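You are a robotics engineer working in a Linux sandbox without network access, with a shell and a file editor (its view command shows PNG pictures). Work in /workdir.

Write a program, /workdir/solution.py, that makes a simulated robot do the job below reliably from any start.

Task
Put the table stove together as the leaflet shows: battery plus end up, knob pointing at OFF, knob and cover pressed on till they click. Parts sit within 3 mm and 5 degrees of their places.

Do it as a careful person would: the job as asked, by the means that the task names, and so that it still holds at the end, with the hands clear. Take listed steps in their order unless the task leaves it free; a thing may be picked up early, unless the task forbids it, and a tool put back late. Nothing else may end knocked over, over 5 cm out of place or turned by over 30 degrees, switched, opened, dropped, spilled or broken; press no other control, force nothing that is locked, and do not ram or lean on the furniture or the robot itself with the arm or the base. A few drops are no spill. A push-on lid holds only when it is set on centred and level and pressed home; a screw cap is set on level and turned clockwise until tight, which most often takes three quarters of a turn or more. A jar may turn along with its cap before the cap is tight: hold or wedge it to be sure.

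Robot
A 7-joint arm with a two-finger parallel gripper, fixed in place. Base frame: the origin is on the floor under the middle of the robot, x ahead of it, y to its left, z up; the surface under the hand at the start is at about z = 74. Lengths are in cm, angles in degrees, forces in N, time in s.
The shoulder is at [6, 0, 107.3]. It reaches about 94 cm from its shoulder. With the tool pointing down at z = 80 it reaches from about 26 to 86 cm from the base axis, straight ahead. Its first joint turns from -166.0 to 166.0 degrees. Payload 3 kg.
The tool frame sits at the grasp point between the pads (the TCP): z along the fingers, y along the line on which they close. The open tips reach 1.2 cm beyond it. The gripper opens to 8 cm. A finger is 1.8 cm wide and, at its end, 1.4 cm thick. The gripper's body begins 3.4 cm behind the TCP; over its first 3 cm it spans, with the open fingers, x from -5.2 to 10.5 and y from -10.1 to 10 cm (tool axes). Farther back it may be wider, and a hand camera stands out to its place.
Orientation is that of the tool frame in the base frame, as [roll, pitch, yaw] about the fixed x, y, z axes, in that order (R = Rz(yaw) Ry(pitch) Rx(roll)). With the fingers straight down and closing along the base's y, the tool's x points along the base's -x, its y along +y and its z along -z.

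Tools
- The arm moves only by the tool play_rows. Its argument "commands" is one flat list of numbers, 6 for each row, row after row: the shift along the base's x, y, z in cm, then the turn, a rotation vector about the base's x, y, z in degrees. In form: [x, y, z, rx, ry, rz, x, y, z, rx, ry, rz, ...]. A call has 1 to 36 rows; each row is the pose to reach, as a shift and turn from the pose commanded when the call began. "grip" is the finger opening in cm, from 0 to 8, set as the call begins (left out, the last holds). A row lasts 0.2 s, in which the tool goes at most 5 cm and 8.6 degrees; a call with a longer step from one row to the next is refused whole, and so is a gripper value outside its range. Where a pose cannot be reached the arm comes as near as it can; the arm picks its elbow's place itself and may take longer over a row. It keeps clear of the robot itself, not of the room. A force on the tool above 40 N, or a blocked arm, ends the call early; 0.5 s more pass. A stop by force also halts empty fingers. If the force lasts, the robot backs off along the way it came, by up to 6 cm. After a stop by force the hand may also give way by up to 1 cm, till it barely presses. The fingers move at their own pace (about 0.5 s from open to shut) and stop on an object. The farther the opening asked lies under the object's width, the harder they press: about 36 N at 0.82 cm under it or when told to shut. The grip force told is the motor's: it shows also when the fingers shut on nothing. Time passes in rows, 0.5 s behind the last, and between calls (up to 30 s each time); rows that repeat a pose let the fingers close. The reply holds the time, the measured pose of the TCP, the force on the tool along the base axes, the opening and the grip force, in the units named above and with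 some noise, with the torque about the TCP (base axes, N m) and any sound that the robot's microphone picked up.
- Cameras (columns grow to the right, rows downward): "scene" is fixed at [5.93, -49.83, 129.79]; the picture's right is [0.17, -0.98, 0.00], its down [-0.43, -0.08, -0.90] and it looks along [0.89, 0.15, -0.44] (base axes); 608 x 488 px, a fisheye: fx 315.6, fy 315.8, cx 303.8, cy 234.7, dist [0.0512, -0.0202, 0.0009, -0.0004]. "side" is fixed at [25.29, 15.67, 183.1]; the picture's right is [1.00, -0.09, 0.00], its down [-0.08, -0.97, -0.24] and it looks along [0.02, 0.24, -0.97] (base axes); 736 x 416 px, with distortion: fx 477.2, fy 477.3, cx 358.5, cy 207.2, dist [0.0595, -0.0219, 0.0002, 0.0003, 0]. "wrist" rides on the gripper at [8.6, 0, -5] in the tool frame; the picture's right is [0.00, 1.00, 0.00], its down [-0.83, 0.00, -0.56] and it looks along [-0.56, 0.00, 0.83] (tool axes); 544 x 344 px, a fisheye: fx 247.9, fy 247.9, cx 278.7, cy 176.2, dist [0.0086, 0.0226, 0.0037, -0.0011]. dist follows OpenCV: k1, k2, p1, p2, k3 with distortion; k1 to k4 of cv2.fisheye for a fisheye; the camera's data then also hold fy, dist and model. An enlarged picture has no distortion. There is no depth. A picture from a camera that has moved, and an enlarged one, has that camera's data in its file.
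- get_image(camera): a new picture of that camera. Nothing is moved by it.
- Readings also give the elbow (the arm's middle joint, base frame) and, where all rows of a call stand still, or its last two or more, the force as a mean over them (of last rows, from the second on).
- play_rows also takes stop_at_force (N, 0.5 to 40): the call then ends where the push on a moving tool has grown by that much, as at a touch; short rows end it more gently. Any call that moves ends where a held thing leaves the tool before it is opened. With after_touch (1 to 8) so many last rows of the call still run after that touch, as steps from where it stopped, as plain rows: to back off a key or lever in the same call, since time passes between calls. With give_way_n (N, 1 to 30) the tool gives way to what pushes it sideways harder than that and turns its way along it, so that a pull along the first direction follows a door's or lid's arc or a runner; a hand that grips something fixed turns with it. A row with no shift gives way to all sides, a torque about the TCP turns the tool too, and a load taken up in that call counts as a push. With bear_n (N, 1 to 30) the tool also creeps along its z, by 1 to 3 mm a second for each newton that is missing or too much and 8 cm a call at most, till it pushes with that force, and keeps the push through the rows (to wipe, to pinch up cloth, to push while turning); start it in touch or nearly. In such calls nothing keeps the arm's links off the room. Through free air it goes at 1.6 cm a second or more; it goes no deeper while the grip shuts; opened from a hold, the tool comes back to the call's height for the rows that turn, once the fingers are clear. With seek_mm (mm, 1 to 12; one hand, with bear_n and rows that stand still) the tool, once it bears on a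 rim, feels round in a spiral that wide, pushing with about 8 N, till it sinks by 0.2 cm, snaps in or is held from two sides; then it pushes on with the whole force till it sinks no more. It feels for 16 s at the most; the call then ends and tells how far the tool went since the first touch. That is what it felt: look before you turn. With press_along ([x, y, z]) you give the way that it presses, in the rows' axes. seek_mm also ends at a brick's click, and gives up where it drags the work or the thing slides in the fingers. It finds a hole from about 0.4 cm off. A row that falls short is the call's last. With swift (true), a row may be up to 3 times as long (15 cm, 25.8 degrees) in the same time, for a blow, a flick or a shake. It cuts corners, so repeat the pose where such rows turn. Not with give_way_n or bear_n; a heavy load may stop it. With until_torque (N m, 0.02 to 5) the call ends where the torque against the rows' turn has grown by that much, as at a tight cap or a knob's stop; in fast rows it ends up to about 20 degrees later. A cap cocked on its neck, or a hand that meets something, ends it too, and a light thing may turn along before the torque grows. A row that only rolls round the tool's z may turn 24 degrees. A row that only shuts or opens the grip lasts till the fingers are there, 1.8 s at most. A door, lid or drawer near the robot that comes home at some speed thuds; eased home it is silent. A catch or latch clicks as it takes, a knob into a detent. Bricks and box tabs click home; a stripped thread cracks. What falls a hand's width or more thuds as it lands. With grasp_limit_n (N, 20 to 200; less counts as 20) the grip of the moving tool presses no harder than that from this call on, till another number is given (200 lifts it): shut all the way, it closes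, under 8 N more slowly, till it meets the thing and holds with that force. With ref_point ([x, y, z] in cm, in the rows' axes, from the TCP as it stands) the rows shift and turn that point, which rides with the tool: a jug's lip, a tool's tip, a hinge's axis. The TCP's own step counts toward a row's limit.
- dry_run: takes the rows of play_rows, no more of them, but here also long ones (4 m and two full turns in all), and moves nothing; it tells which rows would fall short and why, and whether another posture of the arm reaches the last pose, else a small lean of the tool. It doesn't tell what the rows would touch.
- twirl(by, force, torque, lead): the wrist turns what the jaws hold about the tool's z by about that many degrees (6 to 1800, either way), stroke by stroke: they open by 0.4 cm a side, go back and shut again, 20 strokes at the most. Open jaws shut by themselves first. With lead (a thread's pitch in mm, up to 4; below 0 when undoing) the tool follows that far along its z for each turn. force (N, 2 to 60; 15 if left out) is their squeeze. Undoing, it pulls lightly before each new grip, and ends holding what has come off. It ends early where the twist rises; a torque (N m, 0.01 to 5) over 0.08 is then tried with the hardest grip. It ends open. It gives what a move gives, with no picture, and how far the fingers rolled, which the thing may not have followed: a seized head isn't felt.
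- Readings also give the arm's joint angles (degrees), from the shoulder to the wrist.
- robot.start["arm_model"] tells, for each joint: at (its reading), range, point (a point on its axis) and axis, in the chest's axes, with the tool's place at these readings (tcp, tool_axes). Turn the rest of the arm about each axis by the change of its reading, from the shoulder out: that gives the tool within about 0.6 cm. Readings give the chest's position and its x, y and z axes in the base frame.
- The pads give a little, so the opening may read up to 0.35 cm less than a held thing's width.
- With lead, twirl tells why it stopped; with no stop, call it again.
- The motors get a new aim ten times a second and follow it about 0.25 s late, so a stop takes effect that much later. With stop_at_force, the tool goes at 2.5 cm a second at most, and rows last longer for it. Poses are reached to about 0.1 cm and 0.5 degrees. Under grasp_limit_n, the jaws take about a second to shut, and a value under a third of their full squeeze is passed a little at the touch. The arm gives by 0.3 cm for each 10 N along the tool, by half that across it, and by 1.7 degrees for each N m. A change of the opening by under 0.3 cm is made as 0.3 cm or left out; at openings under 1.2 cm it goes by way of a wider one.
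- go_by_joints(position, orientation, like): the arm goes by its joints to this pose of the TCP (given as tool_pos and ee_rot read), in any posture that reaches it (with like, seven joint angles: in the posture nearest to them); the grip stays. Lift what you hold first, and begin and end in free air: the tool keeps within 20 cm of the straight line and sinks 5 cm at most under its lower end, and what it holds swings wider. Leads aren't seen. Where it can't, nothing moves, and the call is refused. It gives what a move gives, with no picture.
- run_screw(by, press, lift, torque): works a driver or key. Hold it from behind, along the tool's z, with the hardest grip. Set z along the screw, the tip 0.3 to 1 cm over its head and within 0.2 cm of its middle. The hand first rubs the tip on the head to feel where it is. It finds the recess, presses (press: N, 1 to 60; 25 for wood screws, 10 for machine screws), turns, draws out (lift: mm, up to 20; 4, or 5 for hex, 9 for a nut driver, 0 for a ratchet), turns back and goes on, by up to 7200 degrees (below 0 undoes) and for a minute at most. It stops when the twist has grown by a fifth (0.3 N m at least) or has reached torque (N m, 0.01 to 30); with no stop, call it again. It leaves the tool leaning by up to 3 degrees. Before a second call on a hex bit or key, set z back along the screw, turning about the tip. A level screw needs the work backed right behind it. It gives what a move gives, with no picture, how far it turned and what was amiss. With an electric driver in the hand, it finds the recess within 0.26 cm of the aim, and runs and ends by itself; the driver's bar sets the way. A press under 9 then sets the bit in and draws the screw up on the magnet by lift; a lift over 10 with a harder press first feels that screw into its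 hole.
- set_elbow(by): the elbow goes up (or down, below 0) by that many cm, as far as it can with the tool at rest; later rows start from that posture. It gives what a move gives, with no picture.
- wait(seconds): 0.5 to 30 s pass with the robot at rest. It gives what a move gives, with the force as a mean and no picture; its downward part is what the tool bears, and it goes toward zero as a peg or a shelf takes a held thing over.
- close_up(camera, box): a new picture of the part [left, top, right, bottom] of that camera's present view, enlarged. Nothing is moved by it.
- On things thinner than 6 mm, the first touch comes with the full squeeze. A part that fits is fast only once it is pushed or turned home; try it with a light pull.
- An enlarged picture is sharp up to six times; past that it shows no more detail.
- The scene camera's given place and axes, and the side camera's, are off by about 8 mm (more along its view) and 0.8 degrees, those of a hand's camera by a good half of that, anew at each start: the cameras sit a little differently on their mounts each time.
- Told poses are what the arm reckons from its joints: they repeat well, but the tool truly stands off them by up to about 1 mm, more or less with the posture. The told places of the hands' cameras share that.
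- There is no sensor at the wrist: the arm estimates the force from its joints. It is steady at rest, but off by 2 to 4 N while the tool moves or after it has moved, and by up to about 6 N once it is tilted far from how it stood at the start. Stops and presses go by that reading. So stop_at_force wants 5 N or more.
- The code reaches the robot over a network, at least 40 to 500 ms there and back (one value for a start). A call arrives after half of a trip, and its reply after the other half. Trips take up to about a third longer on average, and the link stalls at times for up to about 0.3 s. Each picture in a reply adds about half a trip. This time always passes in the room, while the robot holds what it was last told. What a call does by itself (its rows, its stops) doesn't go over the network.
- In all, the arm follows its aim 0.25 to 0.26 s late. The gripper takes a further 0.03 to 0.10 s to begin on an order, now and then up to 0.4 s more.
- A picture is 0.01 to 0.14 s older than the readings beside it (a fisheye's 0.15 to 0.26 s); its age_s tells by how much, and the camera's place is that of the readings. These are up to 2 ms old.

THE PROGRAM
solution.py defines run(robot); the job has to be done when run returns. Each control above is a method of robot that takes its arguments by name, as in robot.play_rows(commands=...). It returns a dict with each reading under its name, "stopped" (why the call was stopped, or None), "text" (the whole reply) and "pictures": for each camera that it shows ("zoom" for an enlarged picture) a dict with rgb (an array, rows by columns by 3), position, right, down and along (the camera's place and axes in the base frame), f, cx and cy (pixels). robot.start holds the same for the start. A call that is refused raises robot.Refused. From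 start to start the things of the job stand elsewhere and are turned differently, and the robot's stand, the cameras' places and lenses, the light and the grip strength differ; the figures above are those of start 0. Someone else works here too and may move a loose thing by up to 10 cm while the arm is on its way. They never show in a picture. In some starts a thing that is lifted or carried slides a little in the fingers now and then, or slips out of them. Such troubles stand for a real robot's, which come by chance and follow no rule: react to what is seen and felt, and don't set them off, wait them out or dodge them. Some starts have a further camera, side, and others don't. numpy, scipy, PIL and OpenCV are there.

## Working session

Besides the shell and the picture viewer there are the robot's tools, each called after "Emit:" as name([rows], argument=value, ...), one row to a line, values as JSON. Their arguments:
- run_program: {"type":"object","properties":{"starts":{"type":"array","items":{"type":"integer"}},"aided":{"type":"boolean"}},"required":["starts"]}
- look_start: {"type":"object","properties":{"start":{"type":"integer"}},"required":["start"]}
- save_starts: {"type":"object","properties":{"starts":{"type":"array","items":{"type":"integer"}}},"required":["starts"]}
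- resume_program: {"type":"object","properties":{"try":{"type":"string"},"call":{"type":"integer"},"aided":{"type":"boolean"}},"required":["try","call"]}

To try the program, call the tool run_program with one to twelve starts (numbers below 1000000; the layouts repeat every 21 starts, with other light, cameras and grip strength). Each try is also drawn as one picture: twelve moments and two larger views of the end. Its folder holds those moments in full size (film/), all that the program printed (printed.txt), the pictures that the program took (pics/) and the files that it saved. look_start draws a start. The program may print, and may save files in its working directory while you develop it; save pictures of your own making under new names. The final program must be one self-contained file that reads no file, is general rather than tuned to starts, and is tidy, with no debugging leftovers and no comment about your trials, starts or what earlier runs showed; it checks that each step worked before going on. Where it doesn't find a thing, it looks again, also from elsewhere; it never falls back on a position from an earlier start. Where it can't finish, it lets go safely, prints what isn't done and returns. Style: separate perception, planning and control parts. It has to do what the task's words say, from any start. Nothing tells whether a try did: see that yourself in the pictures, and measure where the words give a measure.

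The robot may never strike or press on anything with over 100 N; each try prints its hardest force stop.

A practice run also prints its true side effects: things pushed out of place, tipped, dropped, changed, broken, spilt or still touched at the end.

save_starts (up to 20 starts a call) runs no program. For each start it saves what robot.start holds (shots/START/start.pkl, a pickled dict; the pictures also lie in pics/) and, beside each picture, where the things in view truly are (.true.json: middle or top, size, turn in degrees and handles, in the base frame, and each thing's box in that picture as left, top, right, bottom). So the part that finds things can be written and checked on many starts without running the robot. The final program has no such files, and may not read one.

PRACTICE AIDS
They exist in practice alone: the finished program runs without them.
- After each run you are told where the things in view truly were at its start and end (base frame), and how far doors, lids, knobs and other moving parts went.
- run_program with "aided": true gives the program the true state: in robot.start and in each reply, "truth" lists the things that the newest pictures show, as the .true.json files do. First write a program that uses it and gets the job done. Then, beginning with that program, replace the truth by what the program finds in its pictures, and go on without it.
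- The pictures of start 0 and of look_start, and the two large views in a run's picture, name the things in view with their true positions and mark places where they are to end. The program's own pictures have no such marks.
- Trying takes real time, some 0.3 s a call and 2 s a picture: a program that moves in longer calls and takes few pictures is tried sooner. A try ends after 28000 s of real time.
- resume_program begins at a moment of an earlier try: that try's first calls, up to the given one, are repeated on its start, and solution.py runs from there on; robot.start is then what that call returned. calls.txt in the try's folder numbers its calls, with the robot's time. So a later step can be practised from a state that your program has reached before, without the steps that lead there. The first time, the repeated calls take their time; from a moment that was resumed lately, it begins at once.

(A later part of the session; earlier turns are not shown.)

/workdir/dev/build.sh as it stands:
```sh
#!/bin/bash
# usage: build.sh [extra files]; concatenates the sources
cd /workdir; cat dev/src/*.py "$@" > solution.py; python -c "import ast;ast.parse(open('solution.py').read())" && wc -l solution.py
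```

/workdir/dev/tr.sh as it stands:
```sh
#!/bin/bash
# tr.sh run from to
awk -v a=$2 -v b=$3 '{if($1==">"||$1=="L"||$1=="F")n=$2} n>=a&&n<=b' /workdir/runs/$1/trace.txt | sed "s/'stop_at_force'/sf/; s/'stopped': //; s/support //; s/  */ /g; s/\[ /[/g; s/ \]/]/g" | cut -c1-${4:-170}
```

```bash
cd /workdir/dev; ./tr.sh 054_start117 480 502 240; cat src/70_arm.py
```

```text
 L 481 fit_base stove 0.71 [0.02 0.02 0.02] [-0. -0. -0.] err [0.07 0.06 0.03] yaw -89.0 tilt 0 0.1
 L 481 look_on_seat battery 0.79 [-0. -0. -0.02] [0. 0.3 0.] err [-0.01 0.04 0.03] yaw 49.0 tilt 0 0.3
 G battery cover cost 0.0 w 5.0 open 6.8 roll -23 pitch -0 (0.1s)
 > 482 t=926 n=20 [43.23 -28.98 84.13] F [-0.8 -0.9 -0.8] w 4.21 0.0 J [5 17 -40 142 24 27 -41]
 > 483 t=927 n=4 {'grip': 6.8} [43.24 -28.98 84.14] F [-0.8 -0.8 -0.8] w 6.83 0.0 J [5 17 -40 142 24 27 -41]
 L 487 look_at battery cover 0.83 [0.05 0.05 -0.06] [0. 0. 0.] err [0.07 0.04 0.12] yaw 18.0 tilt 0 0.1
 L 487 look_at battery cover 0.83 [0. -0. -0.] [0. 0. 0.] err [0.07 0.04 0.12] yaw 18.0 tilt 0 0.1
 L 487 look_at battery cover 0.83 [0. -0. -0.] [0. 0. 0.] err [0.07 0.04 0.12] yaw 18.0 tilt 0 0.1
 > 488 t=935 n=20 {sf: 8} [43.17 -28.92 76.17] F [-0.2 0.3 2.] w 6.83 0.2 
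 L 492 look_at battery cover 0.74 [0.02 -0.01 0.03] [0. -0. -0.] err [0.05 0.05 0.09] yaw 18.0 tilt 0 0.1
 L 492 look_at battery cover 0.74 [-0. -0. 0.] [0. -0. -0.] err [0.05 0.04 0.09] yaw 18.0 tilt 0 0.1
 L 492 look_at battery cover 0.74 [-0. -0. 0.] [0. -0. -0.] err [0.05 0.04 0.09] yaw 18.0 tilt 0 0.1
 > 493 t=939 n=4 {'grip': 3.8} [43.16 -28.91 76.18] F [0. -0.3 2.4] w 4.89 31.7 {'row 1: the force on the tool passed its limit at 41 N (the readings are from after the stop); the commanded pose is now the measured one'}
 > 494 t=941 n=7 [43.16 -28.9 77.96] F [-0.5 0. -1.7] w 4.89 32.1 J [-4 27 -28 139 37 21 -49]
 L 496 look_in_hand battery cover 0.75 [0.02 0. 0.] [0.1 -0. -0.] err [0.05 0.01 0.06] yaw 18.0 tilt 0 0.2
 L 496 look_in_hand battery cover 0.75 [0.02 0. -0.] [0.1 -0. 0.] err [0.04 0.01 0.07] yaw 18.0 tilt 0 0.2
 > 497 t=961 n=21 {sf: 10} [60.41 2.99 85.09] F [-1.7 -1.4 -1.3] w 4.89 31.7 
 L 500 fit_base stove 0.69 [0. -0.02 -0.01] [-0. -0. 0.] err [0.08 0.04 0.04] yaw -89.0 tilt 0 0.1
 L 502 look_in_hand battery cover 0.72 [0.01 -0. -0.] [0.1 0. -0.] err [-0.01 -0.02 0.] yaw 79.0 tilt 0 0.1
 L 502 look_in_hand battery cover 0.72 [0.01 -0. -0.] [0.1 0. 0.] err [-0.01 -0.02 0.01] yaw 79.0 tilt 0 0.1
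# ======================================================================================
# Control: moving the arm and working the fingers
# ======================================================================================

GIVE = 0.03  # cm that the arm yields for each newton


def subdivided(poses, shift, turn):
    """The poses after the first, with more between them so that no step is longer than given."""
    steps = []
    for start, end in zip(poses, poses[1:]):
        count = int(max(norm(end[:3, 3] - start[:3, 3]) / shift, norm(turn_between(start, end)) / turn)) + 1
        steps += [blend(start, end, (i + 1) / count) for i in range(count)]
    return steps


class Arm:
    """Moves the tool through absolute poses, keeps the newest readings and minds the held part."""

    def __init__(self, robot, world):
        self.robot, self.world = robot, world
        self.sounds, self.least_hold = "", 0.0
        self.note(robot.start)
        self.aim = self.tool

    def note(self, reply):
        tool = frame(reply["tool_pos"])
        tool[:3, :3] = Rotation.from_euler("xyz", reply["ee_rot"], degrees=True).as_matrix()
        if self.world.held:
            self.world.held.pose = tool @ inverse(self.tool) @ self.world.held.pose
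        self.tool, self.opening, self.force = tool, reply["gripper_width"], np.array(reply["force"])
        self.swivel = abs(reply["joint angles"][2])
        self.sounds += str(reply.get("heard") or "")

    def check_hold(self):
        if self.world.held and self.opening < self.least_hold:
            raise Setback(f"the {self.world.lose().shape.name} slipped out of the fingers")

    def play(self, poses, **options):
        """One call of rows. Returns why it was stopped, or None."""
        rows = [[*(pose[:3, 3] - self.aim[:3, 3]), *turn_between(self.aim, pose)] for pose in poses]
        reply = self.robot.play_rows(commands=np.round(rows, 4).ravel().tolist(), **options)
        self.note(reply)
        stopped = reply["stopped"] or next((key for key in reply if key.startswith("out of reach")), None)
        if stopped and "row's line" in stopped:
            self.aim = self.stop_on([self.aim, *poses])
        else:
            self.aim = self.tool if stopped or "bear_n" in options else poses[-1]
        self.check_hold()
        return stopped

    def stop_on(self, path):
        """The commanded pose after a stop: on the path, as far along as the tool got."""
        poses = np.array(subdivided(path, 0.04, 0.2))
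        gaps = norm((poses - self.tool) * (10, 10, 10, 1), axis=(1, 2))
        return poses[gaps.argmin()] if gaps.min() < 0.8 else self.tool

    def follow(self, poses, pace=4.0, rest=0, **options):
        rows = subdivided([self.aim, *poses], pace, 7.5)
        rows += rows[-1:] * rest
        for first in range(0, len(rows), 22):
            stopped = self.play(rows[first:first + 22], **options)
            if stopped:
                return stopped
        return None

    def go(self, poses, pace=4.0, **options):
        """Follows poses through free air."""
        stopped = self.follow(poses, pace, rest=3, **options)
        if stopped or not is_near(self.tool, poses[-1], 0.5, 2.5):
            self.aim = self.tool
            raise Setback(f"the arm did not get through ({stopped or 'it fell short'})")

    def close_in(self, *poses):
        """Goes gently through poses close by, and takes out what the tool then misses of the last."""
        self.go(poses, 0.5, stop_at_force=8)
        miss = (poses[-1] - self.tool)[:3, 3]
        if norm(miss) > 0.1:
            self.aim = shifted(self.aim, -0.6 * miss)
            self.go(poses[-1:])

    def lower(self, depth, force, pace=0.12):
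        """Goes straight down by depth, or till it meets that much force; tells whether it met anything."""
        before = self.force[2]
        stopped = self.follow([raised(self.aim, -depth)], pace, stop_at_force=force)
        return bool(stopped) or self.force[2] - before > max(0.6 * force, 6)

    def feel_in(self):
        """Lets a part that stands on the rim of its hole feel its way in."""
        self.play([self.aim] * 4, bear_n=10, seek_mm=3, press_along=[0, 0, -1])

    def ease(self, gap=0.0):
        """Takes the load off what the tool stands on."""
        self.follow([raised(self.aim, gap + GIVE * max(self.force[2] - 2, 0))], 0.3, rest=1)

    def withdraw(self, distance):
        self.follow([shifted(self.aim, way_out(self.aim) * distance)], 1.0, rest=3)

    def rise_to(self, height):
        self.follow([raised(self.aim, max(height - self.aim[2, 3], 0))], rest=3)

    def raise_elbow(self):
        self.note(self.robot.set_elbow(by=30))
        self.check_hold()

    def change_posture(self, pose, joints):
        """Goes by the joints to a pose in free air, in the posture nearest to the given one."""
        angles = Rotation.from_matrix(pose[:3, :3]).as_euler("xyz", degrees=True)
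        with suppress(self.robot.Refused):
            self.note(self.robot.go_by_joints(
                position=pose[:3, 3].tolist(), orientation=angles.tolist(), like=joints.tolist()))
        self.aim = self.tool
        self.check_hold()

    def wait(self, seconds=0.5):
        self.note(self.robot.wait(seconds=seconds))
        self.check_hold()

    def set_fingers(self, opening):
        self.play([self.aim] * 4, grip=opening)

    def squeeze(self, width):
        """Grips with full force; tells whether the fingers met something of about that width.

        They are not told to shut all the way, or they would sweep a part aside that has slipped.
        """
        opening = max(width - 1.2, 0.0)
        self.set_fingers(opening)
        self.least_hold = opening + (0.25 if opening else 0.06)
        return self.opening >= self.least_hold and abs(self.opening + 0.1 - width) <= 0.45
```

```bash
cd /workdir/dev; cat src/90_job.py
```

```text
# ======================================================================================
# The job
# ======================================================================================

ATTEMPTS = 14
TOUCH, PUSH = 7, 26
SURELY_SEATED, SEATED = (0.2, 2.5), (0.26, 3.0)


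class Job:
    def __init__(self, robot):
        self.world = World()
        self.arm = Arm(robot, self.world)
        self.planner = Planner(Kinematics(robot.start), self.world)
        self.scout = Scout(self.arm, Camera(robot, self.arm), self.planner, self.world)
        self.fitted = {}
        self.pressed = set()

    def grip(self):
        """How the held part is held."""
        return Grip(inverse(self.world.held.pose) @ self.arm.tool, self.arm.opening + 0.1, 0)

    def reach_for(self, part, grip, opening):
        """Brings the open fingers round a part, looking at it from above and again from there."""
        arm, scout = self.arm, self.scout

        def goal(height):
            tool = part.pose @ grip.approach
            return shifted(tool, way_out(tool) * height)

        planned = goal(0)
        self.planner.shunned.append(planned)
        scout.travel(goal(HOVER))
        arm.set_fingers(opening)
        scout.look_before_touching(part)
        if not (is_near(goal(0), planned, 0.6, 6) or self.planner.has_room(goal(0.3), opening, part)):
            raise Setback(f"the {part.shape.name} needs another grip")
        spare = 0.16 * grip.shallow
        arm.close_in(goal(HOVER), goal(spare))
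        scout.look_at(part)
        if not is_near(arm.tool, goal(spare), 0.2, 3):
            arm.close_in(goal(spare))
        if grip.shallow and arm.lower(0.7, 5, 0.06):
            arm.ease(0.05)

    def drag(self, part):
        """Draws a part that the open fingers cannot get round to where there is more room."""
        arm = self.arm
        try:
            start, end = self.planner.dragging(part)
            self.scout.travel(raised(start, HOVER))
            self.scout.look_before_touching(part)
            arm.set_fingers(0)
            self.planner.shunned.append(start)
            arm.close_in(raised(start, HOVER), raised(start, 0.4))
            arm.lower(0.9, 5, 0.06)
            pressing = raised(arm.aim, -0.2)
            arm.follow([pressing, shifted(pressing, (end - start)[:3, 3])], 0.4, 2, stop_at_force=20)
            arm.withdraw(HOVER)
        finally:
            self.world.doubt(part)

    def pick(self, part, grip, pose, opening):
        arm, part.pose = self.arm, pose
        try:
            self.reach_for(part, grip, opening)
            if not arm.squeeze(grip.width):
                arm.set_fingers(opening)
                raise Setback(f"the fingers missed the {part.shape.name}")
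        except Setback:
            if not self.world.doubtful:
                self.world.doubt(part)
            raise
        self.planner.shunned.pop()
        part.pose = part.pose @ grip.approach @ inverse(grip.tool)
        part.pose = shifted(part.pose, arm.tool[:3, 1] * (inverse(part.pose @ grip.tool) @ arm.tool)[1, 3])
        self.world.held = part
        self.pressed.discard(part)
        arm.go([raised(arm.aim, 1.8)], 0.5)

    def release(self, opening):
        self.world.held = None
        self.arm.ease()
        self.arm.set_fingers(opening)
        self.arm.withdraw(HOVER)

    def set_down(self, goal, opening):
        """Lowers the held part onto the table and lets go of it."""
        arm, part = self.arm, self.world.held
        self.scout.travel(raised(goal, HOVER))
        self.scout.look_before_touching(part)
        self.planner.shunned.append(goal)
        arm.lower((arm.aim - goal)[2, 3] + 0.1, 5, 0.2)
        self.release(opening)

    def unload(self):
        """Sets the held part down on a free place, however it hangs in the fingers."""
        self.set_down(self.planner.unloading(self.world.held, self.arm.aim), spread_for(self.arm.opening, 1.0))

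    def sink(self, gap, landing):
        """Lowers the held part into its seat, which gap() tells the way to; tells whether it got well in.

        A part that could topple off the rim feels its way in only after lining it up by sight has failed.
        """
        arm, step = self.arm, landing.step
        end, enough = landing.short or -0.7, landing.short + (0.45 if step.clicks else 0.22)
        touched = arm.lower(gap() - end, TOUCH, max(0.13, step.depth / 20))
        if touched and gap() > enough:
            touched = arm.lower(gap() - end, TOUCH + 3)
        if touched and gap() > max(step.depth - 0.25, enough):
            if step.topples and len(self.planner.shunned) < 2:
                return False
            arm.feel_in()
        for force, entered in ((13, -1), (16, -1), (21, 0.4), (PUSH, 0.4)):
            if touched and enough < gap() < step.depth - entered:
                touched = arm.lower(gap() - end, force)
        return gap() < max(step.depth - 0.4, 0.25) and (touched or landing.short > 0)

    def insert(self, part, landing):
        """Brings the held part over a seat, lines it up by sight and lowers it home."""
        arm, scout, step = self.arm, self.scout, landing.step
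        base = self.world.get(step.base)
        seat = inverse(base.pose) @ landing.pose

        def goal(height):
            return raised(base.pose @ seat @ self.grip().tool, height)

        def gap():
            return (part.pose - base.pose @ seat)[2, 3]

        scout.travel(goal(step.depth + 1.8))
        self.planner.shunned.append(goal(landing.short))
        for _ in range(2):
            scout.look_at_seat(step)
            if not scout.look_in_hand() or not is_near(arm.tool, goal(gap()), 1.5, 8):
                raise Setback(f"the {part.shape.name} has shifted in the fingers")
            arm.close_in(goal(gap()), goal(step.depth + 0.45))
        arm.sounds = ""
        if not self.sink(gap, landing):
            raise Setback(f"the {part.shape.name} did not find its seat")
        self.planner.shunned.pop()
        if step.clicks:
            arm.lower(1.3, PUSH, 0.06)
            if "snap" in arm.sounds or "click" in arm.sounds:
                self.pressed.add(part)
        self.release(landing.opening)
        part.pose = base.pose @ seat

    def put(self, part, step):
        """Takes the held part to its seat, or elsewhere if it has to be gripped anew."""
        landing = self.scout.look_in_hand() and self.planner.landing(part, self.grip(), step)
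        if not landing:
            self.unload()
        elif landing.step:
            self.insert(part, landing)
        else:
            self.set_down(landing.pose @ self.grip().tool, landing.opening)
        if not landing or landing.step is not step:
            self.world.doubt(part)

    def press(self, part, step):
        """Presses a part home with the shut fingers; tells whether it went all the way down."""
        arm, stove = self.arm, self.world.get(STOVE)
        height = max((part.pose - self.planner.seat(step))[2, 3], 0) + 0.6
        top = apply(self.planner.seat(step), Z * part.shape.hull[:, 2].max())
        goal = inverse(stove.pose) @ self.planner.touching(part, [top])
        self.scout.travel(raised(stove.pose @ goal, HOVER))
        self.scout.look_at_seat(step)
        arm.set_fingers(0)
        arm.close_in(raised(stove.pose @ goal, HOVER), raised(stove.pose @ goal, height))
        touched = arm.lower(height + 0.5, TOUCH) and arm.lower(height + 0.7, PUSH, 0.06)
        home = touched and abs((arm.tool - stove.pose @ goal)[2, 3]) < 0.3
        arm.withdraw(HOVER)
        arm.set_fingers(8)
        return home

    def within(self, limits, part, step):
        return np.less(offset_from(part, self.planner.seat(step)), limits).all()

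    def sits(self, part, step):
        """Checks that a part is on its seat, and presses it home if it is of that kind.

        One look is enough only for a steady part that went in smoothly.
        """
        if self.within(SEATED, part, step) and part not in self.scout.measured:
            glance = not self.planner.setbacks and not step.topples and self.scout.look_on_seat(part)
            if not (glance and self.within(SURELY_SEATED, part, step)):
                self.scout.find_again(part)
        miss = (part.pose - self.planner.seat(step))[:3, 3]
        centred = norm(miss[:2]) < 0.4 and self.within((step.depth, 8), part, step)
        proud = miss[2] > 0.14 and part not in self.pressed
        if step.pressed and centred and (proud or not self.is_home(part, step)):
            if self.press(part, step):
                self.pressed.add(part)
            self.scout.find_again(part)
        return self.is_home(part, step)

    def is_home(self, part, step):
        return self.within(SEATED, part, step) and (part in self.pressed or not step.clicks)

    def complete(self, step, part):
        """Works on one step till its part is seen to sit on its seat; tells whether that went smoothly."""
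        self.planner.forget_setbacks()
        for _ in range(ATTEMPTS):
            try:
                self.scout.clear_doubts()
                if not self.world.held:
                    if self.sits(part, step):
                        self.fitted[step] = part
                        return not self.planner.setbacks
                    grasp = self.planner.grasp(part, step)
                    if not grasp:
                        self.drag(part)
                        raise Setback(f"the {part.shape.name} had to be drawn into the open")
                    self.pick(part, *grasp)
                self.put(part, step)
            except Setback as setback:
                print(f"Trying again: {setback}.")
                self.planner.setbacks += 1
                with suppress(Setback):
                    self.arm.withdraw(np.clip(TABLE + 20 - self.arm.aim[2, 3], 0, 4))
        raise Impasse(f"the {part.shape.name} could not be fitted")

    def review(self):
        """Looks again at the fitted parts that a knock can topple, and sets them right if need be."""
        standing = {step: part for step, part in self.fitted.items() if step.topples}
        seen = self.scout.look_over(list(standing.values())) if standing else []
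        for step, part in standing.items():
            if not (part in seen and self.within(SURELY_SEATED, part, step)):
                self.world.doubt(self.fitted.pop(step))
                self.complete(step, part)

    def assemble(self):
        self.scout.survey()
        for step in STEPS:
            spare = self.world.without(*self.fitted.values())
            smooth = self.complete(step, next(thing for thing in spare if thing.shape is step.shape))
            if not smooth or step is STEPS[-1]:
                self.review()

    def leave(self):
        """Lets go of what is held and takes the hand up and away."""
        if self.world.held:
            with suppress(Setback):
                self.unload()
        if self.world.held:
            with suppress(Setback):
                self.arm.lower(self.arm.aim[2, 3] - TABLE - 2, 5, 0.3)
                self.release(8)
        self.arm.rise_to(TABLE + 24)


def run(robot):
    job = Job(robot)
    try:
        job.assemble()
        print("The stove is put together.")
    except (Setback, Impasse, robot.Refused) as reason:
        missing = ", ".join(step.shape.name for step in STEPS if step not in job.fitted)
        print(f"Not finished: {reason}. Not fitted: {missing}.")
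    job.leave()
```

```bash
cd /workdir && dev/build.sh && awk 'length>120' solution.py | wc -l; grep -n -i "debug\|truth\|open(\|pickle\|imwrite\|start [0-9]\|trial\|TODO" solution.py; python -m pyflakes solution.py 2>&1 | head; grep -n "print(" solution.py; cp solution.py tmp/final/v2.py; sed -n 1,45p solution.py
```

```text
2482 solution.py
0
633:        trials = [poses] + [poses_of(numbers + change) for change in np.diag(spread) * 1e-3]
634:        places = np.array([np.concatenate([s.places(p) for s, p in zip(sightings, t)]) for t in trials])
701:    angle = max(ahead + span(50, 0.5), key=lambda trial: sides(trial, 50, 90)[0])
2031:            trial = replace(part)
2032:            better = track(views, trial, screens, (1.2, 1.2, rise, tilt, tilt, spin), frame(part.middle))
2034:                likeness, part.pose = better, trial.pose
2058:        trial = replace(base)
2059:        likeness = track(views, trial, self.world.certain().without(base), NUDGED, frame(centre))
2061:            self.world.move(base, trial.pose)
2100:                trial = replace(thing)
2101:                likeness = track(views, trial, self.world.certain(part, thing).things, ASKEW_ON_SEAT)
2102:                thing.pose = trial.pose if likeness > FOUND else thing.pose
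python3.13: No module named pyflakes
2439:                print(f"Trying again: {setback}.")
2478:        print("The stove is put together.")
2481:        print(f"Not finished: {reason}. Not fitted: {missing}.")
"""Puts the table stove together as its leaflet shows.

Lengths are in cm, angles in degrees and forces in N. The parts of the program are: geometry
and the shapes of the things, perception (the hand camera alone), planning, control, and the job.
"""

from contextlib import suppress
from dataclasses import dataclass, field, replace
from functools import cached_property, lru_cache
from itertools import product

import cv2
import numpy as np
from numpy.linalg import inv as inverse, norm
from scipy.optimize import least_squares
from scipy.spatial import ConvexHull, KDTree
from scipy.spatial.transform import Rotation


# ======================================================================================
# Geometry: frames (4 x 4 matrices) and solids
# ======================================================================================

X, Y, Z = np.eye(3)


def frame(place=(0, 0, 0), turn=(0, 0, 0)):
    """A frame from its origin and a rotation vector in degrees."""
    pose = np.eye(4)
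    pose[:3, :3] = cv2.Rodrigues(np.radians(np.asarray(turn, float)))[0]
    pose[:3, 3] = place
    return pose


def apply(pose, points):
    return np.asarray(points, float) @ pose[:3, :3].T + pose[:3, 3]


def shifted(pose, shift):
    return frame(shift) @ pose


def turn_between(start, end):
    """The rotation vector in degrees, about the base axes, from one frame to another."""
    return Rotation.from_matrix(end[:3, :3] @ start[:3, :3].T).as_rotvec(degrees=True)
```

Emit:
run_program(starts=[121,122,123,124,125,126,127,128,129,130,131])

```text
start 121: the program ran to its end; ended at 661 s after 296 calls; force stops 0; side effects: none; picture: runs/055_start121/film.png
truly, at the start (base frame, cm): table stove middle [42.9, 36.5, 77.5], turned -39.0 degrees; igniter middle [86.4, 37.8, 76.2], turned -18.0 degrees; flame probe middle [64.8, 39.3, 76.4], turned 17.0 degrees; burner head middle [22.3, 46.1, 76.3], turned -45.0 degrees; flame ring middle [16.3, 52.0, 74.7], turned 85.0 degrees; centre cap middle [58.4, 10.4, 75.2], turned -132.0 degrees; drip pan middle [29.6, 62.6, 75.0], turned -47.0 degrees; support fin middle [65.0, 27.8, 78.7], turned 44.0 degrees; support fin middle [68.4, 24.2, 78.7], turned 44.0 degrees; support fin middle [71.9, 20.6, 78.7], turned 44.0 degrees; support fin middle [75.4, 17.0, 78.7], turned 44.0 degrees; battery middle [11.6, 62.1, 77.1], turned -165.0 degrees; battery cover middle [70.7, 1.0, 75.4], turned -71.0 degrees; stove knob middle [52.2, 13.1, 75.4], turned -14.0 degrees; parts stand middle [68.2, 20.5, 75.2], turned -46.0 degrees; leaflet middle [69.4, 55.3, 87.3], turned -47.0 degrees
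truly, at the end (base frame, cm): table stove middle [42.9, 36.5, 77.5], turned -39.0 degrees; igniter middle [86.4, 37.8, 76.2], turned -18.0 degrees; flame probe middle [64.8, 39.3, 76.4], turned 17.0 degrees; burner head middle [22.3, 46.1, 76.3], turned -45.0 degrees; flame ring middle [16.3, 52.0, 74.7], turned 85.0 degrees; centre cap middle [58.4, 10.4, 75.2], turned -132.0 degrees; drip pan middle [29.6, 62.6, 75.0], turned -47.0 degrees; support fin middle [65.0, 27.8, 78.7], turned 44.0 degrees; support fin middle [68.4, 24.2, 78.7], turned 44.0 degrees; support fin middle [71.9, 20.6, 78.7], turned 44.0 degrees; support fin middle [75.4, 17.0, 78.7], turned 44.0 degrees; battery middle [11.6, 62.1, 77.1], turned -165.0 degrees; battery cover middle [70.7, 1.0, 75.4], turned -71.0 degrees; stove knob middle [52.2, 13.1, 75.4], turned -14.0 degrees; parts stand middle [68.2, 20.5, 75.2], turned -46.0 degrees; leaflet middle [69.4, 55.3, 87.3], turned -47.0 degrees
Trying again: there is no room for the fingers at the igniter.
Trying again: there is no room for the fingers at the igniter.
Trying again: there is no room for the fingers at the igniter.
Trying again: there is no room for the fingers at the igniter.
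Trying again: there is no room for the fingers at the igniter.
Trying again: there is no room for the fingers at the igniter.
Trying again: there is no room for the fingers at the igniter.
Trying again: there is no room for the fingers at the igniter.
Trying again: there is no room for the fingers at the igniter.
Trying again: there is no room for the fingers at the igniter.
Trying again: there is no room for the fingers at the igniter.
Trying again: there is no room for the fingers at the igniter.
Trying again: there is no room for the fingers at the igniter.
Trying again: there is no room for the fingers at the igniter.
Not finished: the igniter could not be fitted. Not fitted: igniter, flame probe, burner head, drip pan, flame ring, centre cap, support fin, support fin, support fin, support fin, battery, battery cover, knob.

start 122: the program ran to its end; ended at 1078 s after 558 calls; force stops 0; side effects: none; picture: runs/055_start122/film.png
truly, at the start (base frame, cm): table stove middle [38.0, 38.0, 77.5], turned -45.0 degrees; igniter middle [56.7, 10.5, 76.2], turned 59.0 degrees; flame probe middle [68.6, 29.1, 76.4], turned 85.0 degrees; burner head middle [9.7, 47.5, 76.3], turned 108.0 degrees; flame ring middle [1.8, 69.2, 74.7], turned -33.0 degrees; centre cap middle [48.4, 17.1, 75.2], turned -137.0 degrees; drip pan middle [22.5, 57.1, 75.0], turned 137.0 degrees; support fin middle [58.1, 27.7, 78.7], turned 45.0 degrees; support fin middle [61.7, 24.2, 78.7], turned 45.0 degrees; support fin middle [65.2, 20.6, 78.7], turned 45.0 degrees; support fin middle [68.7, 17.1, 78.7], turned 45.0 degrees; battery middle [35.4, 66.7, 77.1], turned 42.0 degrees; battery cover middle [57.1, 1.5, 75.4], turned -85.0 degrees; stove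 knob middle [41.8, 15.1, 75.4], turned -142.0 degrees; parts stand middle [61.5, 20.5, 75.2], turned -45.0 degrees
truly, at the end (base frame, cm): table stove middle [38.0, 38.0, 77.5], turned -45.0 degrees; igniter middle [35.7, 43.2, 81.6], turned 104.0 degrees; flame probe middle [38.2, 40.7, 81.8], turned 39.0 degrees; burner head middle [34.7, 39.6, 81.7], turned 48.0 degrees; flame ring middle [34.6, 39.6, 83.4], turned -62.0 degrees; centre cap middle [34.7, 39.7, 84.0], turned -77.0 degrees; drip pan middle [34.7, 39.6, 80.0], turned 76.0 degrees; support fin middle [42.2, 39.6, 82.7], turned 0.0 degrees; support fin middle [34.6, 47.2, 82.7], turned 90.0 degrees; support fin middle [27.2, 39.6, 82.7], turned 180.0 degrees; support fin middle [34.6, 32.2, 82.7], turned -90.0 degrees; battery middle [49.1, 33.3, 78.3], turned 57.0 degrees; battery cover middle [49.1, 33.3, 80.5], turned -12.0 degrees; stove knob middle [40.9, 25.1, 80.6], turned -45.0 degrees; leaflet middle [60.7, 62.5, 87.3], turned -48.0 degrees; parts stand middle [61.5, 20.5, 75.2], turned -45.0 degrees
Trying again: the flame ring is not where it was.
The stove is put together.

start 123: the program ran to its end; ended at 1010 s after 531 calls; force stops 0; side effects: none; picture: runs/055_start123/film.png
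truly, at the start (base frame, cm): table stove middle [27.7, 44.1, 77.5], turned 134.0 degrees; igniter middle [46.2, 50.5, 76.2], turned -178.0 degrees; flame probe middle [56.6, 8.7, 76.4], turned 96.0 degrees; burner head middle [5.8, 55.9, 76.3], turned -26.0 degrees; flame ring middle [0.6, 67.2, 74.7], turned -79.0 degrees; centre cap middle [39.0, 29.0, 75.2], turned 3.0 degrees; drip pan middle [18.6, 78.4, 75.0], turned -32.0 degrees; support fin middle [50.6, 36.4, 78.7], turned 46.0 degrees; support fin middle [54.2, 33.0, 78.7], turned 46.0 degrees; support fin middle [57.8, 29.5, 78.7], turned 46.0 degrees; support fin middle [61.4, 26.1, 78.7], turned 46.0 degrees; battery middle [-6.5, 62.4, 77.1], turned 90.0 degrees; battery cover middle [43.3, 14.8, 75.4], turned -19.0 degrees; stove knob middle [37.1, 22.5, 75.4], turned -151.0 degrees
truly, at the end (base frame, cm): table stove middle [27.7, 44.1, 77.5], turned 134.0 degrees; igniter middle [29.9, 38.9, 81.6], turned -134.0 degrees; flame probe middle [27.4, 41.5, 81.8], turned 65.0 degrees; burner head middle [31.0, 42.5, 81.7], turned -86.0 degrees; flame ring middle [31.1, 42.6, 83.4], turned -79.0 degrees; centre cap middle [31.1, 42.6, 84.0], turned 92.0 degrees; drip pan middle [31.1, 42.5, 80.0], turned -108.0 degrees; support fin middle [23.6, 42.6, 82.7], turned 180.0 degrees; support fin middle [31.0, 35.0, 82.7], turned -91.0 degrees; support fin middle [38.5, 42.5, 82.7], turned -1.0 degrees; support fin middle [31.1, 50.0, 82.7], turned 90.0 degrees; battery middle [16.6, 49.0, 78.3], turned 59.0 degrees; battery cover middle [16.6, 49.0, 80.5], turned 41.0 degrees; stove knob middle [24.9, 57.1, 80.6], turned 134.0 degrees; leaflet middle [52.4, 63.9, 87.3], turned -50.0 degrees;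 parts stand middle [54.1, 29.3, 75.2], turned -44.0 degrees
The stove is put together.

start 124: the program ran to its end; ended at 968 s after 537 calls; force stops 0; side effects: none; picture: runs/055_start124/film.png
truly, at the start (base frame, cm): table stove middle [43.7, 43.9, 77.5], turned -32.0 degrees; igniter middle [77.3, 38.0, 76.2], turned 92.0 degrees; flame probe middle [83.4, 18.2, 76.4], turned 11.0 degrees; burner head middle [8.9, 75.7, 76.3], turned -121.0 degrees; flame ring middle [10.7, 61.1, 74.7], turned 127.0 degrees; centre cap middle [73.5, 39.5, 75.2], turned -138.0 degrees; drip pan middle [27.7, 68.5, 75.0], turned -33.0 degrees; support fin middle [65.2, 34.8, 78.7], turned 45.0 degrees; support fin middle [68.7, 31.3, 78.7], turned 45.0 degrees; support fin middle [72.3, 27.7, 78.7], turned 45.0 degrees; support fin middle [75.8, 24.2, 78.7], turned 45.0 degrees; battery middle [25.3, 86.6, 77.1], turned -77.0 degrees; battery cover middle [63.9, 15.1, 75.4], turned 64.0 degrees; stove knob middle [53.4, 22.6, 75.4], turned -144.0 degrees; parts stand middle [68.6, 27.6, 75.2], turned -45.0 degrees
truly, at the end (base frame, cm): table stove middle [43.7, 43.9, 77.5], turned -32.0 degrees; igniter middle [40.3, 48.4, 81.6], turned -50.0 degrees; flame probe middle [43.3, 46.5, 81.8], turned -90.0 degrees; burner head middle [40.0, 44.7, 81.7], turned -154.0 degrees; flame ring middle [40.0, 44.6, 83.4], turned 95.0 degrees; centre cap middle [40.1, 44.7, 84.0], turned 84.0 degrees; drip pan middle [40.1, 44.7, 80.0], turned -78.0 degrees; support fin middle [47.4, 46.3, 82.7], turned 12.0 degrees; support fin middle [38.4, 52.0, 82.7], turned 103.0 degrees; support fin middle [32.7, 43.1, 82.7], turned -167.0 degrees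; support fin middle [41.7, 37.4, 82.7], turned -77.0 degrees; battery middle [55.6, 41.7, 78.3], turned 39.0 degrees; battery cover middle [55.6, 41.7, 80.5], turned 136.0 degrees; stove knob middle [49.4, 31.9, 80.6], turned -32.0 degrees; parts stand middle [68.6, 27.6, 75.2], turned -45.0 degrees; leaflet middle [70.0, 66.2, 87.3], turned -37.0 degrees
The stove is put together.

start 125: the program ran to its end; ended at 1039 s after 534 calls; force stops 0; side effects: none; picture: runs/055_start125/film.png
truly, at the start (base frame, cm): table stove middle [29.9, 40.8, 77.5], turned -132.0 degrees; igniter middle [27.4, 17.1, 76.2], turned 5.0 degrees; flame probe middle [39.2, 10.7, 76.4], turned -136.0 degrees; burner head middle [5.7, 55.1, 76.3], turned -18.0 degrees; flame ring middle [-4.9, 79.5, 74.7], turned 77.0 degrees; centre cap middle [44.0, 12.6, 75.2], turned -33.0 degrees; drip pan middle [14.2, 66.3, 75.0], turned 44.0 degrees; support fin middle [44.8, 30.6, 78.7], turned 45.0 degrees; support fin middle [48.4, 27.1, 78.7], turned 45.0 degrees; support fin middle [51.9, 23.6, 78.7], turned 45.0 degrees; support fin middle [55.4, 20.0, 78.7], turned 45.0 degrees; battery middle [9.3, 47.4, 77.1], turned 61.0 degrees; battery cover middle [50.9, 3.5, 75.4], turned -102.0 degrees; stove knob middle [38.4, 17.3, 75.4], turned -137.0 degrees; leaflet middle [46.7, 68.2, 87.3], turned -52.0 degrees; parts stand middle [48.2, 23.4, 75.2], turned -45.0 degrees
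truly, at the end (base frame, cm): table stove middle [29.9, 40.8, 77.5], turned -132.0 degrees; igniter middle [34.8, 43.4, 81.6], turned 128.0 degrees; flame probe middle [32.6, 40.8, 81.8], turned 17.0 degrees; burner head middle [31.2, 44.3, 81.7], turned 30.0 degrees; flame ring middle [31.2, 44.3, 83.4], turned 65.0 degrees; centre cap middle [31.2, 44.3, 84.0], turned 16.0 degrees; drip pan middle [31.2, 44.3, 80.0], turned 93.0 degrees; support fin middle [31.7, 36.8, 82.7], turned -87.0 degrees; support fin middle [38.7, 44.7, 82.7], turned 3.0 degrees; support fin middle [30.8, 51.8, 82.7], turned 93.0 degrees; support fin middle [23.7, 43.8, 82.7], turned -177.0 degrees; battery middle [25.7, 29.4, 78.3], turned 20.0 degrees; battery cover middle [25.8, 29.4, 80.5], turned -68.0 degrees; stove knob middle [17.1, 37.1, 80.6], turned -132.0 degrees; leaflet middle [46.7, 68.2, 87.3], turned -52.0 degrees; parts stand middle [48.2, 23.4, 75.2], turned -45.0 degrees
The stove is put together.

start 126: the program ran to its end; ended at 1092 s after 545 calls; force stops 0; side effects: none; picture: runs/055_start126/film.png
truly, at the start (base frame, cm): table stove middle [31.5, 39.6, 77.5], turned -52.0 degrees; igniter middle [40.1, 20.7, 76.2], turned 52.0 degrees; flame probe middle [63.6, 33.1, 76.4], turned -123.0 degrees; burner head middle [5.0, 50.9, 76.3], turned 6.0 degrees; flame ring middle [4.3, 68.2, 74.7], turned 175.0 degrees; centre cap middle [51.3, 7.6, 75.2], turned -39.0 degrees; drip pan middle [18.7, 63.3, 75.0], turned -43.0 degrees; support fin middle [54.7, 29.9, 78.7], turned 45.0 degrees; support fin middle [58.3, 26.3, 78.7], turned 45.0 degrees; support fin middle [61.8, 22.8, 78.7], turned 45.0 degrees; support fin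 middle [65.4, 19.3, 78.7], turned 45.0 degrees; battery middle [15.5, 83.0, 77.1], turned -170.0 degrees; battery cover middle [45.3, 18.4, 75.4], turned 140.0 degrees; stove knob middle [40.2, 13.5, 75.4], turned -111.0 degrees
truly, at the end (base frame, cm): table stove middle [31.5, 39.6, 77.5], turned -52.0 degrees; igniter middle [29.8, 45.0, 81.6], turned 164.0 degrees; flame probe middle [32.0, 42.2, 81.8], turned -176.0 degrees; burner head middle [28.3, 41.6, 81.7], turned -62.0 degrees; flame ring middle [28.3, 41.5, 83.4], turned 138.0 degrees; centre cap middle [28.3, 41.6, 84.0], turned 14.0 degrees; drip pan middle [28.3, 41.6, 80.0], turned -110.0 degrees; support fin middle [35.7, 40.7, 82.7], turned -8.0 degrees; support fin middle [29.3, 49.1, 82.7], turned 82.0 degrees; support fin middle [20.9, 42.5, 82.7], turned 173.0 degrees; support fin middle [27.3, 34.2, 82.7], turned -97.0 degrees; battery middle [41.8, 33.5, 78.3], turned 170.0 degrees; battery cover middle [41.9, 33.5, 80.5], turned 133.0 degrees; stove knob middle [32.7, 26.4, 80.6], turned -52.0 degrees; leaflet middle [63.8, 57.0, 87.3], turned -49.0 degrees
The stove is put together.

start 127: the program ran to its end; ended at 1037 s after 581 calls; force stops 0; side effects: none; picture: runs/055_start127/film.png
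truly, at the start (base frame, cm): table stove middle [48.5, 54.1, 77.5], turned -46.0 degrees; igniter middle [70.2, 49.9, 76.2], turned 173.0 degrees; flame probe middle [73.6, 17.7, 76.4], turned 160.0 degrees; burner head middle [40.2, 37.6, 76.3], turned 137.0 degrees; flame ring middle [16.0, 85.2, 74.7], turned -103.0 degrees; centre cap middle [51.1, 28.5, 75.2], turned 14.0 degrees; drip pan middle [25.4, 73.8, 75.0], turned -126.0 degrees; support fin middle [68.3, 41.5, 78.7], turned 44.0 degrees; support fin middle [71.8, 37.9, 78.7], turned 44.0 degrees; support fin middle [75.2, 34.3, 78.7], turned 44.0 degrees; support fin middle [78.7, 30.7, 78.7], turned 44.0 degrees; battery middle [8.1, 65.5, 77.1], turned -64.0 degrees; battery cover middle [64.7, 13.3, 75.4], turned 84.0 degrees; stove knob middle [54.1, 23.3, 75.4], turned -61.0 degrees
truly, at the end (base frame, cm): table stove middle [48.5, 54.1, 77.5], turned -46.0 degrees; igniter middle [46.3, 59.2, 81.6], turned 116.0 degrees; flame probe middle [48.7, 56.8, 81.8], turned 129.0 degrees; burner head middle [45.2, 55.6, 81.7], turned 157.0 degrees; flame ring middle [45.1, 55.6, 83.4], turned 76.0 degrees; centre cap middle [45.2, 55.7, 84.0], turned 28.0 degrees; drip pan middle [45.1, 55.6, 80.0], turned 152.0 degrees; support fin middle [52.6, 55.6, 82.7], turned -1.0 degrees; support fin middle [45.3, 63.1, 82.7], turned 89.0 degrees; support fin middle [37.7, 55.7, 82.7], turned 179.0 degrees; support fin middle [45.0, 48.1, 82.7], turned -91.0 degrees; battery middle [59.5, 49.2, 78.3], turned -79.0 degrees; battery cover middle [59.5, 49.2, 80.5], turned 143.0 degrees; stove knob middle [51.2, 41.1, 80.6], turned -45.0 degrees; leaflet middle [66.9, 76.8, 87.3], turned -38.0 degrees
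Trying again: the drip pan slipped out of the fingers.
Trying again: the drip pan slipped out of the fingers.
The stove is put together.

start 128: the program ran to its end; ended at 1123 s after 560 calls; force stops 0; side effects: none; picture: runs/055_start128/film.png
truly, at the start (base frame, cm): table stove middle [38.0, 38.0, 77.5], turned -45.0 degrees; igniter middle [48.2, 12.6, 76.2], turned -118.0 degrees; flame probe middle [55.0, 44.0, 76.4], turned -125.0 degrees; burner head middle [14.8, 47.8, 76.3], turned 19.0 degrees; flame ring middle [3.9, 54.4, 74.7], turned 163.0 degrees; centre cap middle [73.7, 13.4, 75.2], turned 55.0 degrees; drip pan middle [24.7, 59.2, 75.0], turned -45.0 degrees; support fin middle [57.4, 26.9, 78.7], turned 44.0 degrees; support fin middle [60.9, 23.3, 78.7], turned 44.0 degrees; support fin middle [64.3, 19.8, 78.7], turned 44.0 degrees; support fin middle [67.8, 16.2, 78.7], turned 44.0 degrees; battery middle [22.0, 73.9, 77.1], turned -98.0 degrees; battery cover middle [54.7, 8.7, 75.4], turned -141.0 degrees; stove knob middle [43.5, 16.1, 75.4], turned -2.0 degrees; leaflet middle [64.7, 56.5, 87.3], turned -53.0 degrees; parts stand middle [60.7, 19.7, 75.2], turned -46.0 degrees
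truly, at the end (base frame, cm): table stove middle [38.0, 38.0, 77.5], turned -45.0 degrees; igniter middle [35.7, 43.2, 81.6], turned -43.0 degrees; flame probe middle [38.2, 40.7, 81.8], turned -170.0 degrees; burner head middle [34.7, 39.6, 81.7], turned -41.0 degrees; flame ring middle [34.7, 39.7, 83.4], turned 132.0 degrees; centre cap middle [34.7, 39.7, 84.0], turned -5.0 degrees; drip pan middle [34.7, 39.7, 80.0], turned -106.0 degrees; support fin middle [42.1, 39.6, 82.7], turned 0.0 degrees; support fin middle [34.6, 47.1, 82.7], turned 90.0 degrees; support fin middle [27.2, 39.6, 82.7], turned -180.0 degrees; support fin middle [34.6, 32.1, 82.7], turned -90.0 degrees; battery middle [49.1, 33.3, 78.3], turned -113.0 degrees; battery cover middle [49.1, 33.3, 80.5], turned -80.0 degrees; stove knob middle [40.9, 25.1, 80.6], turned -45.0 degrees; leaflet middle [64.7, 56.5, 87.3], turned -53.0 degrees; parts stand middle [60.7, 19.7, 75.2], turned -46.0 degrees
Trying again: the drip pan is not where it was.
The stove is put together.

start 129: the program ran to its end; ended at 1272 s after 589 calls; force stops 0; side effects: none; picture: runs/055_start129/film.png
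truly, at the start (base frame, cm): table stove middle [37.8, 38.4, 77.5], turned -52.0 degrees; igniter middle [62.4, 14.3, 77.2], turned -31.0 degrees; flame probe middle [50.3, 6.2, 76.4], turned -41.0 degrees; burner head middle [15.9, 46.0, 76.3], turned -41.0 degrees; flame ring middle [9.3, 51.2, 74.7], turned 116.0 degrees; centre cap middle [68.7, 32.4, 75.2], turned -122.0 degrees; drip pan middle [17.7, 65.0, 75.0], turned 152.0 degrees; support fin middle [57.2, 28.1, 78.7], turned 45.0 degrees; support fin middle [60.7, 24.6, 78.7], turned 45.0 degrees; support fin middle [64.3, 21.1, 78.7], turned 45.0 degrees; support fin middle [67.8, 17.5, 78.7], turned 45.0 degrees; battery middle [1.6, 69.5, 77.1], turned -173.0 degrees; battery cover middle [55.3, 4.2, 75.4], turned 131.0 degrees; stove knob middle [51.5, 13.0, 75.4], turned 119.0 degrees; leaflet middle [57.6, 57.8, 87.3], turned -46.0 degrees
truly, at the end (base frame, cm): table stove middle [37.8, 38.4, 77.5], turned -52.0 degrees; igniter middle [36.1, 43.7, 81.6], turned 7.0 degrees; flame probe middle [38.3, 41.0, 81.8], turned -63.0 degrees; burner head middle [34.6, 40.3, 81.7], turned -108.0 degrees; flame ring middle [34.6, 40.3, 83.4], turned 80.0 degrees; centre cap middle [34.7, 40.3, 84.0], turned 80.0 degrees; drip pan middle [34.7, 40.3, 80.0], turned 84.0 degrees; support fin middle [42.1, 39.4, 82.7], turned -7.0 degrees; support fin middle [35.5, 47.8, 82.7], turned 83.0 degrees; support fin middle [27.2, 41.2, 82.7], turned 173.0 degrees; support fin middle [33.8, 32.9, 82.7], turned -97.0 degrees; battery middle [48.3, 32.4, 78.3], turned 151.0 degrees; battery cover middle [48.3, 32.4, 80.5], turned -158.0 degrees; stove knob middle [39.2, 25.2, 80.6], turned -52.0 degrees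; leaflet middle [57.6, 57.8, 87.3], turned -46.0 degrees; parts stand middle [60.6, 20.9, 75.2], turned -45.0 degrees
Trying again: the battery cover is not where it was.
The stove is put together.

start 130: the program ran to its end; ended at 1091 s after 561 calls; force stops 0; side effects: none; picture: runs/055_start130/film.png
truly, at the start (base frame, cm): table stove middle [38.5, 36.9, 77.5], turned -45.0 degrees; igniter middle [47.7, 4.9, 76.2], turned -174.0 degrees; flame probe middle [64.5, 5.7, 76.4], turned 19.0 degrees; burner head middle [15.0, 41.5, 76.3], turned 121.0 degrees; flame ring middle [7.2, 53.0, 74.7], turned 117.0 degrees; centre cap middle [70.9, 10.1, 75.2], turned -60.0 degrees; drip pan middle [20.5, 63.5, 75.0], turned 25.0 degrees; support fin middle [56.0, 27.3, 78.7], turned 45.0 degrees; support fin middle [59.5, 23.7, 78.7], turned 45.0 degrees; support fin middle [63.0, 20.1, 78.7], turned 45.0 degrees; support fin middle [66.5, 16.6, 78.7], turned 45.0 degrees; battery middle [-0.2, 63.5, 77.1], turned 108.0 degrees; battery cover middle [55.1, 2.2, 75.4], turned 162.0 degrees; stove knob middle [48.4, 11.4, 75.4], turned -167.0 degrees; parts stand middle [59.3, 20.0, 75.2], turned -45.0 degrees; leaflet middle [55.6, 66.0, 87.3], turned -28.0 degrees
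truly, at the end (base frame, cm): table stove middle [38.4, 36.9, 77.5], turned -45.0 degrees; igniter middle [36.2, 42.0, 81.6], turned -115.0 degrees; flame probe middle [38.6, 39.6, 81.8], turned -26.0 degrees; burner head middle [35.0, 38.4, 81.7], turned 62.0 degrees; flame ring middle [35.0, 38.4, 83.4], turned 88.0 degrees; centre cap middle [35.1, 38.5, 84.0], turned -90.0 degrees; drip pan middle [35.1, 38.5, 80.0], turned -18.0 degrees; support fin middle [42.5, 38.5, 82.7], turned 0.0 degrees; support fin middle [35.0, 46.0, 82.7], turned 91.0 degrees; support fin middle [27.5, 38.4, 82.7], turned -180.0 degrees; support fin middle [35.0, 31.0, 82.7], turned -90.0 degrees; battery middle [49.6, 32.3, 78.3], turned 79.0 degrees; battery cover middle [49.6, 32.2, 80.5], turned -123.0 degrees; stove knob middle [41.4, 24.0, 80.6], turned -45.0 degrees; leaflet middle [55.6, 66.0, 87.3], turned -28.0 degrees; parts stand middle [59.3, 20.0, 75.2], turned -45.0 degrees
Trying again: the drip pan is not where it was.
The stove is put together.

start 131: the program ran to its end; ended at 1231 s after 629 calls; force stops 0; side effects: none; picture: runs/055_start131/film.png
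truly, at the start (base frame, cm): table stove middle [46.9, 48.0, 77.5], turned -47.0 degrees; igniter middle [43.2, 29.2, 76.2], turned 3.0 degrees; flame probe middle [85.1, 29.9, 76.4], turned -88.0 degrees; burner head middle [20.1, 52.7, 76.3], turned -59.0 degrees; flame ring middle [8.0, 67.2, 74.7], turned -97.0 degrees; centre cap middle [65.3, 24.0, 76.2], turned -2.0 degrees; drip pan middle [29.1, 71.2, 75.0], turned 18.0 degrees; support fin middle [63.9, 36.5, 78.7], turned 52.0 degrees; support fin middle [67.8, 33.4, 78.7], turned 52.0 degrees; support fin middle [71.7, 30.3, 78.7], turned 52.0 degrees; support fin middle [75.6, 27.2, 78.7], turned 52.0 degrees; battery middle [31.3, 40.1, 77.1], turned -163.0 degrees; battery cover middle [67.2, 8.2, 75.4], turned -31.0 degrees; stove knob middle [51.6, 21.7, 75.4], turned 34.0 degrees
truly, at the end (base frame, cm): table stove middle [46.9, 48.0, 77.5], turned -47.0 degrees; igniter middle [44.8, 53.2, 81.6], turned 31.0 degrees; flame probe middle [47.3, 50.6, 81.8], turned 1.0 degrees; burner head middle [43.6, 49.7, 81.7], turned -117.0 degrees; flame ring middle [43.6, 49.7, 83.4], turned -128.0 degrees; centre cap middle [43.6, 49.7, 84.1], turned 15.0 degrees; drip pan middle [43.6, 49.7, 80.0], turned -29.0 degrees; support fin middle [51.1, 49.4, 82.7], turned -2.0 degrees; support fin middle [43.8, 57.2, 82.7], turned 88.0 degrees; support fin middle [36.1, 49.9, 82.7], turned 178.0 degrees; support fin middle [43.3, 42.2, 82.7], turned -92.0 degrees; battery middle [57.9, 43.0, 78.3], turned -120.0 degrees; battery cover middle [57.9, 42.9, 80.5], turned 27.0 degrees; stove knob middle [49.4, 35.0, 80.6], turned -47.0 degrees; leaflet middle [74.6, 60.4, 87.3], turned -57.0 degrees; parts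 stand middle [68.1, 29.7, 75.2], turned -38.0 degrees
Trying again: the centre cap slipped out of the fingers.
Trying again: the knob slipped out of the fingers.
The stove is put together.
```

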